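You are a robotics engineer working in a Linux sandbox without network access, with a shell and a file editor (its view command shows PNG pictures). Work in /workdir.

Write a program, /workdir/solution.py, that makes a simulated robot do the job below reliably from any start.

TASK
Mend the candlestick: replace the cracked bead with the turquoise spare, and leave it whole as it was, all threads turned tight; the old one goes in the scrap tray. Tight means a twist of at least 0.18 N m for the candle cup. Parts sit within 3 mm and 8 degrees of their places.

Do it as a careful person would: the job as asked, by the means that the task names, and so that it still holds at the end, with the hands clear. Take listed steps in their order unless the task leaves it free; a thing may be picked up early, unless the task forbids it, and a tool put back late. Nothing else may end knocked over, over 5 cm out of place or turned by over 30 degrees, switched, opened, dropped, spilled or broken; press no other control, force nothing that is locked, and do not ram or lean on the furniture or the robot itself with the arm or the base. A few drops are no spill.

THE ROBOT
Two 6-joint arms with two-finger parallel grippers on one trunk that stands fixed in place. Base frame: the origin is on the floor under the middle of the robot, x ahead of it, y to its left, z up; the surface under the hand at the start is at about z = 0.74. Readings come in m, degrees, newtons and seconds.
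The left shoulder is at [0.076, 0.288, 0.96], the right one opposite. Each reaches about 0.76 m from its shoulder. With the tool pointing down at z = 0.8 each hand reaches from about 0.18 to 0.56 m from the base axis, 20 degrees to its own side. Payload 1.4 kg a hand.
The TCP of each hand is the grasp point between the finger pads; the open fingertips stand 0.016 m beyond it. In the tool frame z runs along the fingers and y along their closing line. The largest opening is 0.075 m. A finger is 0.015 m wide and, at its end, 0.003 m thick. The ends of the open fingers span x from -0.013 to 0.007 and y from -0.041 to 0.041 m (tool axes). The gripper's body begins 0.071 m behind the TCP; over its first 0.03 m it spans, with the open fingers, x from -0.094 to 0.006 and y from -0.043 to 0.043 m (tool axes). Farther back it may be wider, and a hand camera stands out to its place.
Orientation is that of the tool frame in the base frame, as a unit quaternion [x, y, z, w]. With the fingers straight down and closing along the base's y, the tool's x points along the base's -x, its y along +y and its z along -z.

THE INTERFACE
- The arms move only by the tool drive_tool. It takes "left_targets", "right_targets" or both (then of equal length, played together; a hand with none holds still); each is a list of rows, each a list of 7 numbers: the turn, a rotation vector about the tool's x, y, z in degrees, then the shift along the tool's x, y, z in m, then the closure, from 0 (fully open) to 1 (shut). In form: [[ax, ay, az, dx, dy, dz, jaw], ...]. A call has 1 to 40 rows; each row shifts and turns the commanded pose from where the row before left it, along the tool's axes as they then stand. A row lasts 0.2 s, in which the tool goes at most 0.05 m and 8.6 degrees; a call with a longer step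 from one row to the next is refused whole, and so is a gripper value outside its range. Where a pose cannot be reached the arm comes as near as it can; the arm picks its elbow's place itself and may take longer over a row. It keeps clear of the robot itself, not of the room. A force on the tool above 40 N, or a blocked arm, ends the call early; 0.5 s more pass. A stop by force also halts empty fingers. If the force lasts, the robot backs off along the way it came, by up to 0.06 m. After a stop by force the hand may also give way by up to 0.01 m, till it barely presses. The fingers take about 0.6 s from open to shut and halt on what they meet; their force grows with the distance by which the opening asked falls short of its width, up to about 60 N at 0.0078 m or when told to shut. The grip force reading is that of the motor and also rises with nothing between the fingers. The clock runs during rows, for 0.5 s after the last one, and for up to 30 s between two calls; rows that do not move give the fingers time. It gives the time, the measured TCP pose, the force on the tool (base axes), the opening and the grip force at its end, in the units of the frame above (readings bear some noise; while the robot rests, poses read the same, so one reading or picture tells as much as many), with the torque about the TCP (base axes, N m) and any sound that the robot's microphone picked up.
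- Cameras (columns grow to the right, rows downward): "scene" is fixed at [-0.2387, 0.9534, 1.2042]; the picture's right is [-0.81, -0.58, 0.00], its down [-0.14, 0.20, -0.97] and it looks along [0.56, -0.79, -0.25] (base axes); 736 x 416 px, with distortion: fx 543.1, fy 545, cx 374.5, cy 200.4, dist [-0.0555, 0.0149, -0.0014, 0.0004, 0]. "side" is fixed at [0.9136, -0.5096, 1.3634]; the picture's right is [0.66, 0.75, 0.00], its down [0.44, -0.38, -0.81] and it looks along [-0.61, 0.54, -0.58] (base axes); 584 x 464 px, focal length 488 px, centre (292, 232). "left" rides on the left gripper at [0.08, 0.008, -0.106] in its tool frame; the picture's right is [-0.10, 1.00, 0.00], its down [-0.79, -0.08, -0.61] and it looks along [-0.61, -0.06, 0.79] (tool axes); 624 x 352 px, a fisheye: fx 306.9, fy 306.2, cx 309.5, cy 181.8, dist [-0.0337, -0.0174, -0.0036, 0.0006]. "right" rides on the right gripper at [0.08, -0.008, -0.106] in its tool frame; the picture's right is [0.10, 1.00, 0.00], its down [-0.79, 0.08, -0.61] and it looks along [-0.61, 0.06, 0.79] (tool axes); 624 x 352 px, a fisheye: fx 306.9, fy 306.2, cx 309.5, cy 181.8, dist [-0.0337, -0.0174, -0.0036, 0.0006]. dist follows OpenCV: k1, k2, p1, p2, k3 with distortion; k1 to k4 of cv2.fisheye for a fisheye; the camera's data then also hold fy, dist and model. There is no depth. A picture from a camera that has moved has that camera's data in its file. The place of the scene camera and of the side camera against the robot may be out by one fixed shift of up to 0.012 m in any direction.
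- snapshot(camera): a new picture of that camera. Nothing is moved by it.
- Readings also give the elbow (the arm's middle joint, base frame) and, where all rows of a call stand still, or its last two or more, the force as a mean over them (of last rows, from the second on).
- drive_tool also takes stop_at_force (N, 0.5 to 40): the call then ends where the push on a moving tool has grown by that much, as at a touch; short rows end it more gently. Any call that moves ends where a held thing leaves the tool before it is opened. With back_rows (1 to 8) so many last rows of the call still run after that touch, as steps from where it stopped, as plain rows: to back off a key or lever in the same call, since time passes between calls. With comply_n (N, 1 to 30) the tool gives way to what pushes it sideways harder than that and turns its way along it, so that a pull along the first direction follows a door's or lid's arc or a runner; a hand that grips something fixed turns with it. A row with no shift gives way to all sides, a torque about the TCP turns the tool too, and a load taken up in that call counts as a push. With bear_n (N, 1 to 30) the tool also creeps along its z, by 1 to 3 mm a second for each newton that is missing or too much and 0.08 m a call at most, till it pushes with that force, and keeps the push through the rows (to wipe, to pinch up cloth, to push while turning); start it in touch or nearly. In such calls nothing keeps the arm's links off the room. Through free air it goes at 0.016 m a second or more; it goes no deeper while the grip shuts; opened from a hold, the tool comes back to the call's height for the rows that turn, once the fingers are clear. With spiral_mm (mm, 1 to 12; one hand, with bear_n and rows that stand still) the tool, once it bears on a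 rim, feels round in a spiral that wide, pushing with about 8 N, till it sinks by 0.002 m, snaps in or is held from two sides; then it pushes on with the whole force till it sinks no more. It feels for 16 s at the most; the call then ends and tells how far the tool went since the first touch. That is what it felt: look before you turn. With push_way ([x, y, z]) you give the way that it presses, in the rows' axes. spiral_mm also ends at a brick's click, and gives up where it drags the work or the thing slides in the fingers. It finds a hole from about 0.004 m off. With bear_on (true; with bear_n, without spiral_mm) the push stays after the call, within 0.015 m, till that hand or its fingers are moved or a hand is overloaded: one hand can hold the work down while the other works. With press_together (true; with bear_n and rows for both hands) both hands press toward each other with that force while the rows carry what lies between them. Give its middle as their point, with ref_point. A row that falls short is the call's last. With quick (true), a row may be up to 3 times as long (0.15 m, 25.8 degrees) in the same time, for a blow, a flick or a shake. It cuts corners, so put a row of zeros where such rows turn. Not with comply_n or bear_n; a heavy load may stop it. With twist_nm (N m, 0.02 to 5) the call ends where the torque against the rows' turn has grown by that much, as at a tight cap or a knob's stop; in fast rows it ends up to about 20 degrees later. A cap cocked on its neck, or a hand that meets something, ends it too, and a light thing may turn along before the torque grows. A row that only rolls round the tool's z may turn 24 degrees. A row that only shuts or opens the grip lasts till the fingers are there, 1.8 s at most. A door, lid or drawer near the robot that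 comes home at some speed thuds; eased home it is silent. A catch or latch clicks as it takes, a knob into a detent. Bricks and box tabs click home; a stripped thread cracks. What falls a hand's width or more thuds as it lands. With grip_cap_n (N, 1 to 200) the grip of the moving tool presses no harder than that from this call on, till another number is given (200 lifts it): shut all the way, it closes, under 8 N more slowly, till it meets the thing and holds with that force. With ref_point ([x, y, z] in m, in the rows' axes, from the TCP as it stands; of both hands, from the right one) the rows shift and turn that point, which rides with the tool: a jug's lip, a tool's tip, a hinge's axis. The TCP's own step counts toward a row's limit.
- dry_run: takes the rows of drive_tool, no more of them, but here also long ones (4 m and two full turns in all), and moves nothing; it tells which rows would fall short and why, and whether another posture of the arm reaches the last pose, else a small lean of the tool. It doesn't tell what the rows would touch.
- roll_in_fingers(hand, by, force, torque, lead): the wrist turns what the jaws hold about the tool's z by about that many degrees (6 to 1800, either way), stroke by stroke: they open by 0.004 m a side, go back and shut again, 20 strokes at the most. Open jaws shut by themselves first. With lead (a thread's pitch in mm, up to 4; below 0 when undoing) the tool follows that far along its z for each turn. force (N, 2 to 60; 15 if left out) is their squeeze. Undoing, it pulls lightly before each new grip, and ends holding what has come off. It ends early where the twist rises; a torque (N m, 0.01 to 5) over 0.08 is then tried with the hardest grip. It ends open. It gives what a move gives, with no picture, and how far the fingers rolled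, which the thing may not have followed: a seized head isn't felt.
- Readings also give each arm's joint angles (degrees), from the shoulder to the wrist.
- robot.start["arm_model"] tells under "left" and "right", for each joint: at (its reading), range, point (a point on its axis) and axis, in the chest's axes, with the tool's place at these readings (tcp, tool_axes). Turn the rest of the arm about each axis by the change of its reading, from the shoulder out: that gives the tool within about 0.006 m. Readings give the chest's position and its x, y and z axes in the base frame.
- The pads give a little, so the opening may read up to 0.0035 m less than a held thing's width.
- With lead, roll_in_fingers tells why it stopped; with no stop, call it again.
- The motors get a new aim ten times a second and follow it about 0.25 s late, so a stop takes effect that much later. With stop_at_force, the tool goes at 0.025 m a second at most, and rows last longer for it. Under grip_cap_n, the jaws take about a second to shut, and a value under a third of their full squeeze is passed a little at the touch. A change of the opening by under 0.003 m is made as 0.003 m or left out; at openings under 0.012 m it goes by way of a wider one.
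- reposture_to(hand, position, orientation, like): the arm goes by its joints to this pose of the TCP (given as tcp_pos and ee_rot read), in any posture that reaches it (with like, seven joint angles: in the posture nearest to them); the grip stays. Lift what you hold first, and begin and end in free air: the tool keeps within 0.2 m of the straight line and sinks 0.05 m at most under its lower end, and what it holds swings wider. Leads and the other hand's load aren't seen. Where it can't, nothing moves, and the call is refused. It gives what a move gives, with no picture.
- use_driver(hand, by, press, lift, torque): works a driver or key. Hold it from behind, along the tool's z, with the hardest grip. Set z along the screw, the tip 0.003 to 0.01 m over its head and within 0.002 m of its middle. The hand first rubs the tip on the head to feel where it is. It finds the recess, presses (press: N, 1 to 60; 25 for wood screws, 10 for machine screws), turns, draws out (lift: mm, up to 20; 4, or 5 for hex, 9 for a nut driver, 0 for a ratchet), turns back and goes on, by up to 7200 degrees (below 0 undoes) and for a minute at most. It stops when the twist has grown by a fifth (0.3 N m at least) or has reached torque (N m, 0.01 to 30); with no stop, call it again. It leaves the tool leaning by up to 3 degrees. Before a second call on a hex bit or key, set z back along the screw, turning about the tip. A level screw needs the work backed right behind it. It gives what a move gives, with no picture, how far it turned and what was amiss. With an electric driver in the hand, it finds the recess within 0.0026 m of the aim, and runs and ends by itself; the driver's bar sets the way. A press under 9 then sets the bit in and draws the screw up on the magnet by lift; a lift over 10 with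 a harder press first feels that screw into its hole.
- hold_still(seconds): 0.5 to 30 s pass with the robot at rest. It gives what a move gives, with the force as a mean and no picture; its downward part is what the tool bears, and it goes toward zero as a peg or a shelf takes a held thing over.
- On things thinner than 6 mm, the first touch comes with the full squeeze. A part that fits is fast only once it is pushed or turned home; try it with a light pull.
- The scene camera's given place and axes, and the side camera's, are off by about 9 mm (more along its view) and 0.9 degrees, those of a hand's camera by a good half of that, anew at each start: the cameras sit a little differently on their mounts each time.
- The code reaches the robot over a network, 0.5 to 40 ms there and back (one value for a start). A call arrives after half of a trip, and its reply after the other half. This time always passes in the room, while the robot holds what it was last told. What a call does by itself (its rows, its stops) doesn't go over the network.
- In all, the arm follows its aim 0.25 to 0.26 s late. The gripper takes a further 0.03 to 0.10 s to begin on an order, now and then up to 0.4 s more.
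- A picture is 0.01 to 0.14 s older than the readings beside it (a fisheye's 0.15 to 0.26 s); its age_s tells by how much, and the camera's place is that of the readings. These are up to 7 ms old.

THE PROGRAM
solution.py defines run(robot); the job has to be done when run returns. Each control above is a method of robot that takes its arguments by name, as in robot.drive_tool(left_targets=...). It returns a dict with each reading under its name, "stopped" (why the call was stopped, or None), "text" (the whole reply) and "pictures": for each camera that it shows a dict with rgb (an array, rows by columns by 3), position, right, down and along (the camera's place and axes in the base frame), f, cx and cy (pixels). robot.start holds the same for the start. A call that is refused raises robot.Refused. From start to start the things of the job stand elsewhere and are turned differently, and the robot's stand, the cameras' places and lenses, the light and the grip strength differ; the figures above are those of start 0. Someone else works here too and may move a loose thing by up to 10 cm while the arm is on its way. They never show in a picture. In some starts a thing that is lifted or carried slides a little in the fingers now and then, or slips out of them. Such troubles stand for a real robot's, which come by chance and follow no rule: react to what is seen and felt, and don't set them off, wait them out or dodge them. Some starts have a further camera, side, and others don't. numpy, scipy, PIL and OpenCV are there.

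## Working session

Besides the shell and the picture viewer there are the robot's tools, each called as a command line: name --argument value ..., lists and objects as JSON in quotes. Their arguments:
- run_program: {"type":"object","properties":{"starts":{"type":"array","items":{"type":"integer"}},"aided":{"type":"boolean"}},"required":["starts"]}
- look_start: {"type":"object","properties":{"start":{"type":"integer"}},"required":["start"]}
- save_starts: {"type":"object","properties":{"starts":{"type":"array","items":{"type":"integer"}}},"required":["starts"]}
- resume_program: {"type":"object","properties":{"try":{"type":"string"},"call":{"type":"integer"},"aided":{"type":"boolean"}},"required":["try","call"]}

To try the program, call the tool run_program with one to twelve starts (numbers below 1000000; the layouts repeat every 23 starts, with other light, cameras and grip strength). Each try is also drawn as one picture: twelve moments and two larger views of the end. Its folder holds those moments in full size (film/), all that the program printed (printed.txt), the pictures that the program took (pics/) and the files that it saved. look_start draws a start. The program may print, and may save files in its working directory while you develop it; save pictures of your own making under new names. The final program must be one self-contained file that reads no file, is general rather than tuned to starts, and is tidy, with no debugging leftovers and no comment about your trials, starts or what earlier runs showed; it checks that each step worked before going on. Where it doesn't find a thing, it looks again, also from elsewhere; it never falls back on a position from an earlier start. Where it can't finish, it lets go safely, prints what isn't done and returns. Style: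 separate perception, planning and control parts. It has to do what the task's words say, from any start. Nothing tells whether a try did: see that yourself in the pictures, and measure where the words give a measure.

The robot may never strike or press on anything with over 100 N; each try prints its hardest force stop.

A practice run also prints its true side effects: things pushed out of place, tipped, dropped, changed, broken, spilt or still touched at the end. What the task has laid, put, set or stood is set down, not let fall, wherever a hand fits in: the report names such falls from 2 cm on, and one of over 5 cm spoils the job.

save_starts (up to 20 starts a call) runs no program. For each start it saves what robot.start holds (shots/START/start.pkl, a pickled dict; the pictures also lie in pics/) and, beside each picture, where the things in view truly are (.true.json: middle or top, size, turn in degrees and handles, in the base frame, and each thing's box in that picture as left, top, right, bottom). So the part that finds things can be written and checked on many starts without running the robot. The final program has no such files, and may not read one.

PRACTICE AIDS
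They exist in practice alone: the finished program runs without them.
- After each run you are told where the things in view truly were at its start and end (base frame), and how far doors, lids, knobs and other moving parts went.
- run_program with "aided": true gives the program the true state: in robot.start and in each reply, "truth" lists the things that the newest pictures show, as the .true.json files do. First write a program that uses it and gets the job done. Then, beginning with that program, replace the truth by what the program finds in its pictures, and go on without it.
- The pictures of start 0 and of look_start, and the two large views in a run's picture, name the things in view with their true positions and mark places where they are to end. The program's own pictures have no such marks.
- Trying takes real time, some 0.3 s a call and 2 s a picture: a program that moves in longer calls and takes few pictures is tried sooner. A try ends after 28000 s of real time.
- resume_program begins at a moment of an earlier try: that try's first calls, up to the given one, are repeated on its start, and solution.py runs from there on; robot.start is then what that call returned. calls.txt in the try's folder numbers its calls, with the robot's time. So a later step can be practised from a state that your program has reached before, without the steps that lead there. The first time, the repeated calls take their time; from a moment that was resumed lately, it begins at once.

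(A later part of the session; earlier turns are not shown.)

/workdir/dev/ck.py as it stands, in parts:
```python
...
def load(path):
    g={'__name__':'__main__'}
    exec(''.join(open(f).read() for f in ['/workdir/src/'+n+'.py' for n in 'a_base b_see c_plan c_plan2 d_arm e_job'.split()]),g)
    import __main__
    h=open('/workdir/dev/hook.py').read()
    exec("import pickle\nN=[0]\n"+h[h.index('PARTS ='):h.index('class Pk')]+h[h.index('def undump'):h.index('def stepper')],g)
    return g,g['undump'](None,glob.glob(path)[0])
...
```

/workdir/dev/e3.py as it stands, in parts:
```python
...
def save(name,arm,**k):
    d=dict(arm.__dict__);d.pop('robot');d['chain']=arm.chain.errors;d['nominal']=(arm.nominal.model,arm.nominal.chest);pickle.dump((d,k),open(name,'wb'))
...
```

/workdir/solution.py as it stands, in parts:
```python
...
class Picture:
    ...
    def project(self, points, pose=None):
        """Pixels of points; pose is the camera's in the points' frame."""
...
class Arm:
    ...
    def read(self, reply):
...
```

View /workdir/runs/041_start223/film.png

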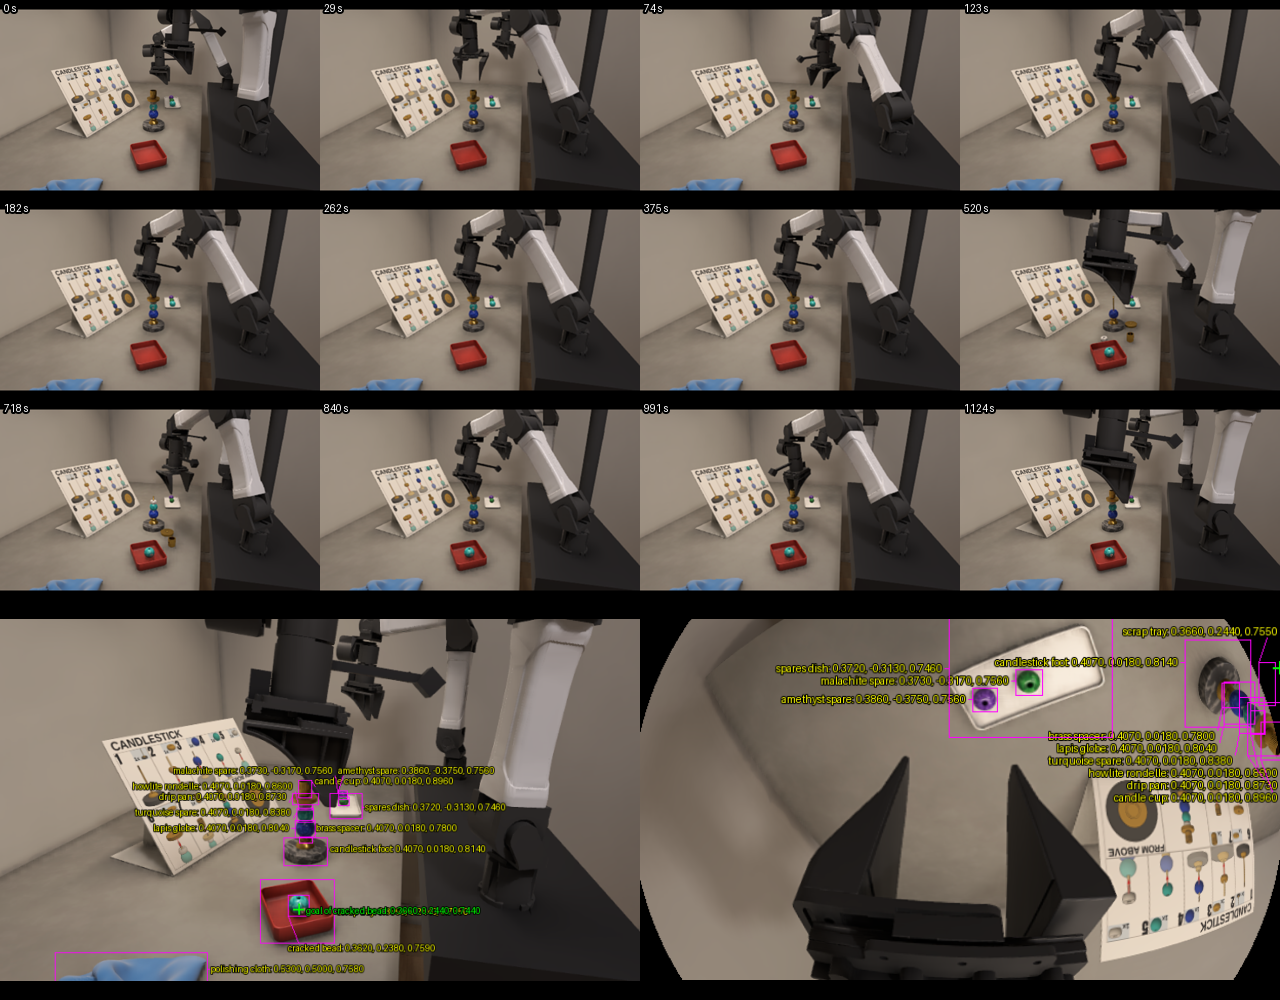

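```bash
cd /workdir && cmp solution.py dev/final_v1.py && echo same; ls runs/041_start223 runs/041_start223/film | head -40; for s in 219 220 221 222 223 224 225 226 227 228 229 230; do echo $s $(grep -i -c -E "crack|thud|strip" runs/041_start$s/calls.txt); done; tail -5 runs/041_start220/calls.txt | cut -c1-250
```

```text
same
runs/041_start223:
calls.txt
film
film.png
pics
printed.txt
solution.py

runs/041_start223/film:
00_0s.png
01_29s.png
02_74s.png
03_123s.png
04_182s.png
05_262s.png
06_375s.png
07_520s.png
08_718s.png
09_840s.png
10_991s.png
11_1124s.png
219 0
220 0
221 0
222 0
223 0
224 0
225 0
226 0
227 0
228 0
229 0
230 0
562 971.7 s drive_tool
563 971.8 s snapshot
564 975.0 s drive_tool
565 975.0 s snapshot
566 980.4 s drive_tool
```

```bash
cd /workdir && ls runs/041_start223/pics | tail -4 && python3 - <<'E'
import glob,json,numpy as np,cv2
from PIL import Image
ns={}
exec(open('solution.py').read(),ns)
tiles=[]
for s in range(219,231):
    f=sorted(glob.glob(f'runs/041_start{s}/pics/*.png'),key=lambda p:int(p.split('/')[-1].split('_')[0]))[-1]
    d=json.load(open(f[:-4]+'.json')); rgb=np.array(Image.open(f).convert('RGB'))
    r=rgb.astype(float); m=((r[...,2]>1.35*r[...,0])&(r[...,2]>1.3*r[...,1])&(r[...,2]>45)).astype(np.uint8)
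    n,l,st,c=cv2.connectedComponentsWithStats(m); k=1+np.argmax(st[1:,4]); x,y=c[k].astype(int)
    p=np.pad(rgb,((150,150),(150,150),(0,0))); t=p[y+150-105:y+150+55,x+150-55:x+150+55]
    t=cv2.resize(t,None,fx=2.6,fy=2.6,interpolation=cv2.INTER_CUBIC); cv2.putText(t,str(s),(4,22),0,.7,(255,255,0),2); tiles.append(t)
Image.fromarray(np.vstack([np.hstack(tiles[:6]),np.hstack(tiles[6:])])).save('pics/ends_041.png')
E
```

```text
646_left.json
646_left.png
648_left.json
648_left.png
```

View /workdir/pics/ends_041.png

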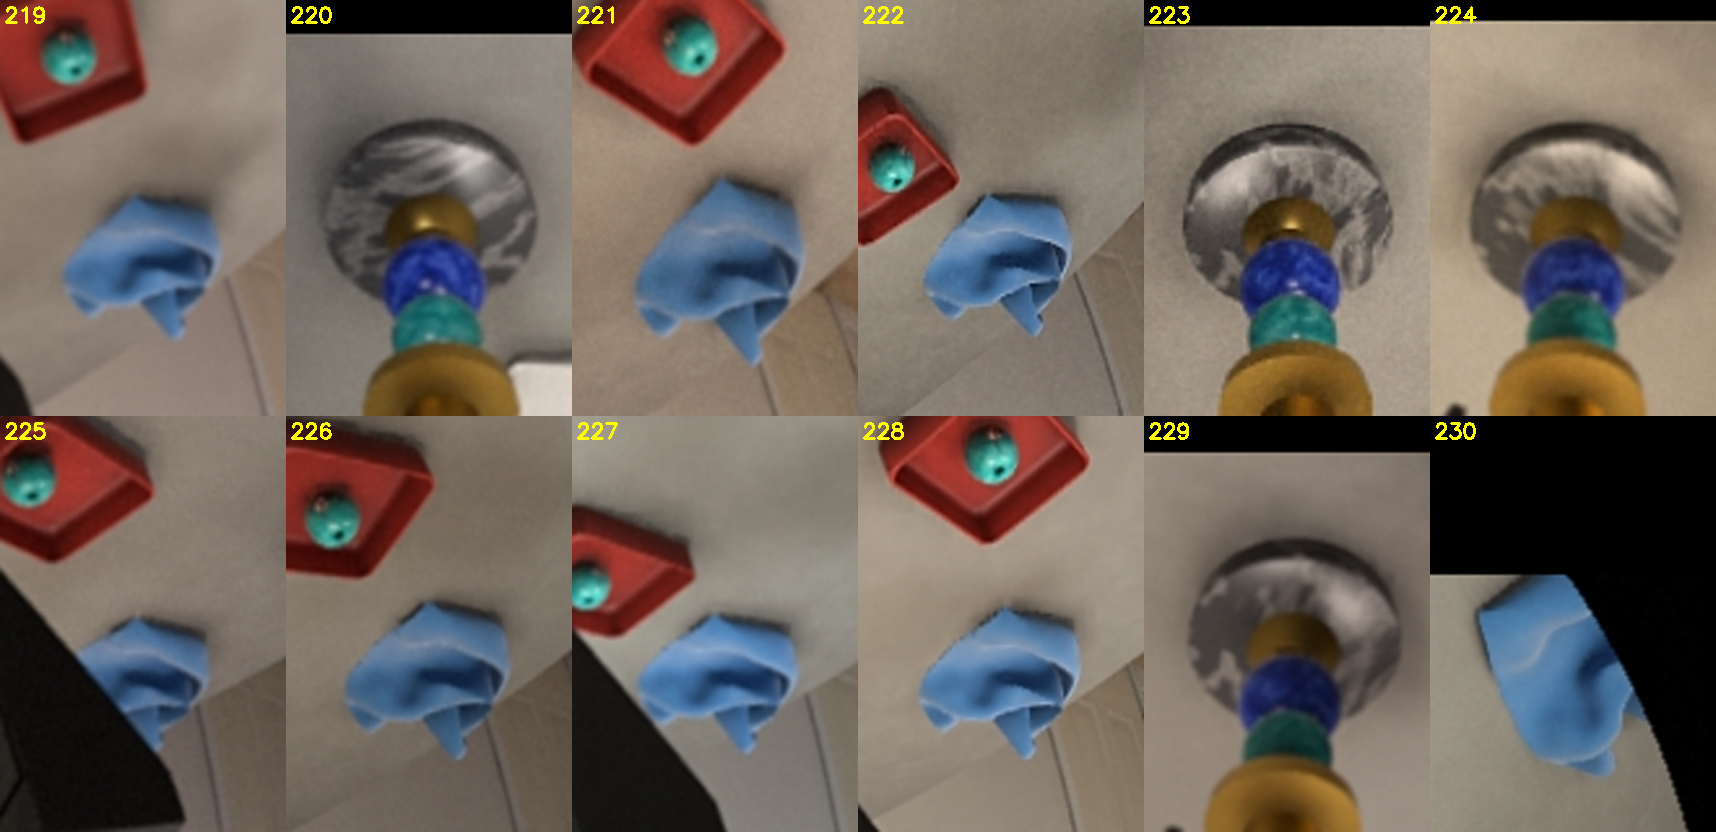

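```bash
cd /workdir && ls runs/041_start223/pics | grep -E "scene|side"; python3 - <<'E'
import glob,json,numpy as np,cv2
from PIL import Image
ns={}
exec(open('solution.py').read(),ns)
start={219:(.39,-.237),220:(.387,.046),221:(.488,-.196),222:(.508,-.266),223:(.404,.016),224:(.476,-.108),225:(.327,-.093),226:(.516,-.163),227:(.467,-.159),228:(.402,-.189),229:(.322,-.073),230:(.412,.052)}
end={219:(.394,-.227),220:(.39,.06),221:(.487,-.193),222:(.505,-.26),223:(.407,.018),224:(.473,-.11),225:(.322,-.091),226:(.499,-.169),227:(.465,-.158),228:(.4,-.186),229:(.319,-.068),230:(.413,.057)}
rows=[[],[]]
for s in range(219,231):
    j=sorted(glob.glob(f'runs/041_start{s}/pics/*scene.json'))[0]; d=json.load(open(j))
    d['rgb']=np.array(Image.open(j[:-5]+'.png').convert('RGB')); P=ns['Picture'](d)
    fs=sorted(glob.glob(f'runs/041_start{s}/film/*.png'))
    for k,(f,xy) in enumerate(((fs[0],start[s]),(fs[-1],end[s]))):
        im=np.array(Image.open(f).convert('RGB')); sc=im.shape[1]/P.width
        x,y=(P.project(np.array([[*xy,.835]]))[0]*sc).astype(int)
        p=np.pad(im,((150,150),(150,150),(0,0))); t=p[y+150-62:y+150+62,x+150-30:x+150+30]
        t=cv2.resize(t,None,fx=4,fy=4,interpolation=cv2.INTER_CUBIC); cv2.putText(t,f'{s} '+('start','end')[k],(4,22),0,.7,(255,255,0),2); rows[k].append(t)
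print(im.shape,P.width)
Image.fromarray(np.vstack([np.hstack(rows[0][:1]+rows[1][:6]),np.hstack(rows[0][6:7]+rows[1][6:])])).save('pics/ends_041b.png')
E
```

```text
000_scene.json
000_scene.png
000_side.json
000_side.png
003_scene.json
003_scene.png
004_side.json
004_side.png
(400, 640, 3) 736
```

View /workdir/pics/ends_041b.png

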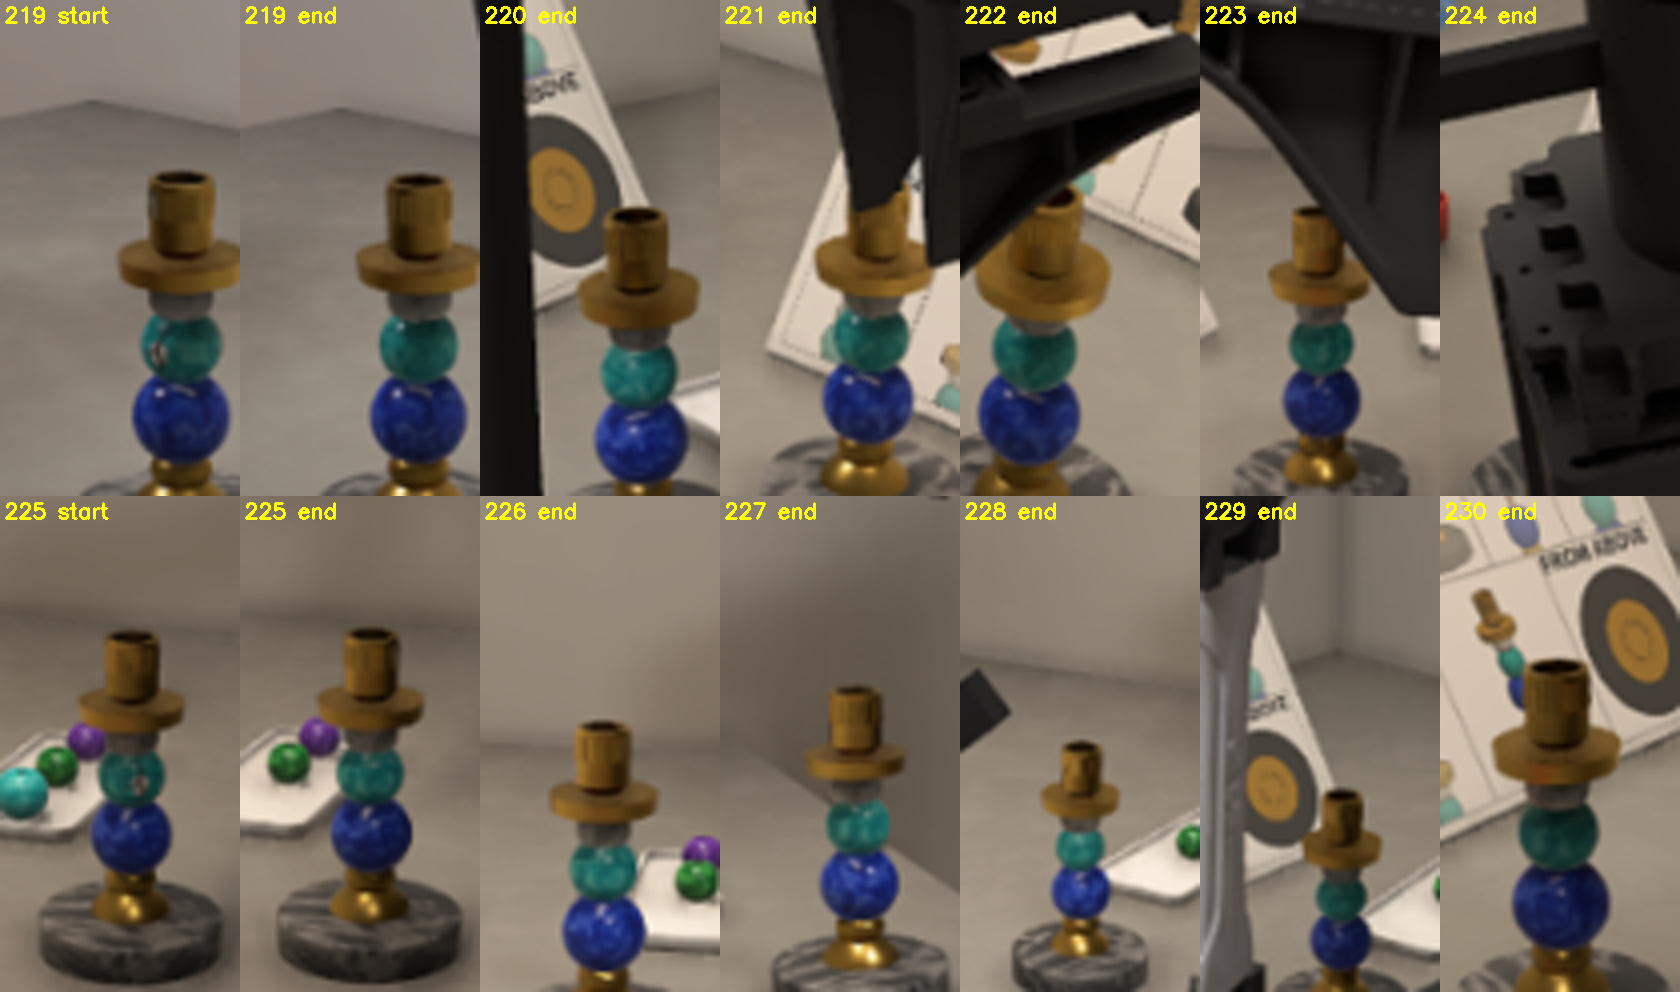

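```bash
cd /workdir && python3 - <<'E'
import glob,numpy as np,cv2
from PIL import Image
fs=sorted(glob.glob('runs/041_start224/film/*.png'))
ps=sorted(glob.glob('runs/041_start224/pics/*_right.png'),key=lambda p:int(p.split('/')[-1].split('_')[0]))
ims=[np.array(Image.open(f).convert('RGB').resize((720,440))) for f in (fs[0],fs[-2],ps[-2],ps[-1])]
Image.fromarray(np.vstack([np.hstack(ims[:2]),np.hstack(ims[2:])])).save('pics/end_224.png')
E
cmp solution.py runs/041_start224/solution.py && echo "solution.py is the file that ran"
```

```text
solution.py is the file that ran
```

View /workdir/pics/end_224.png

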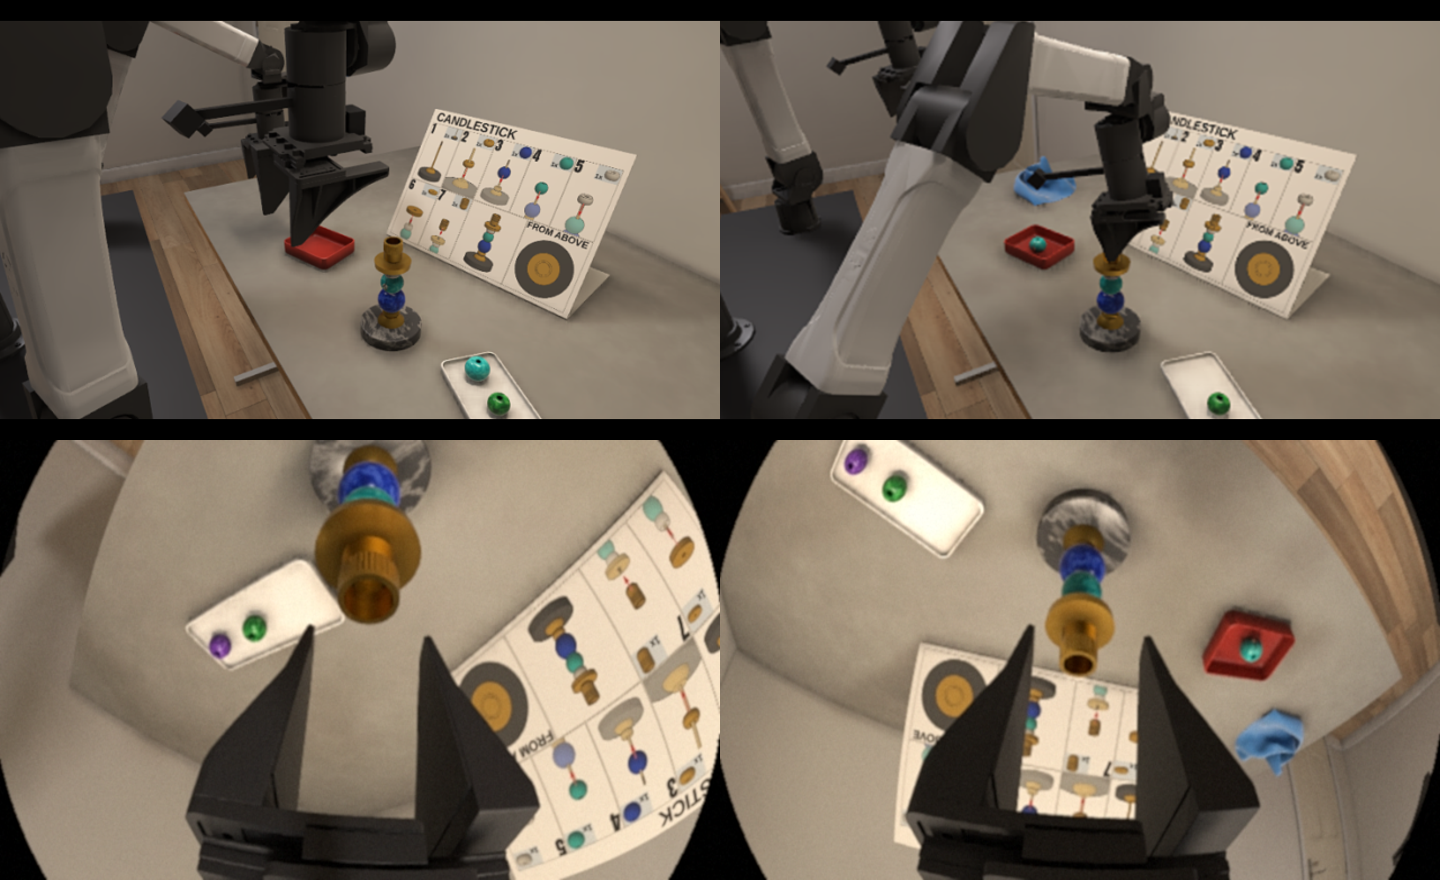

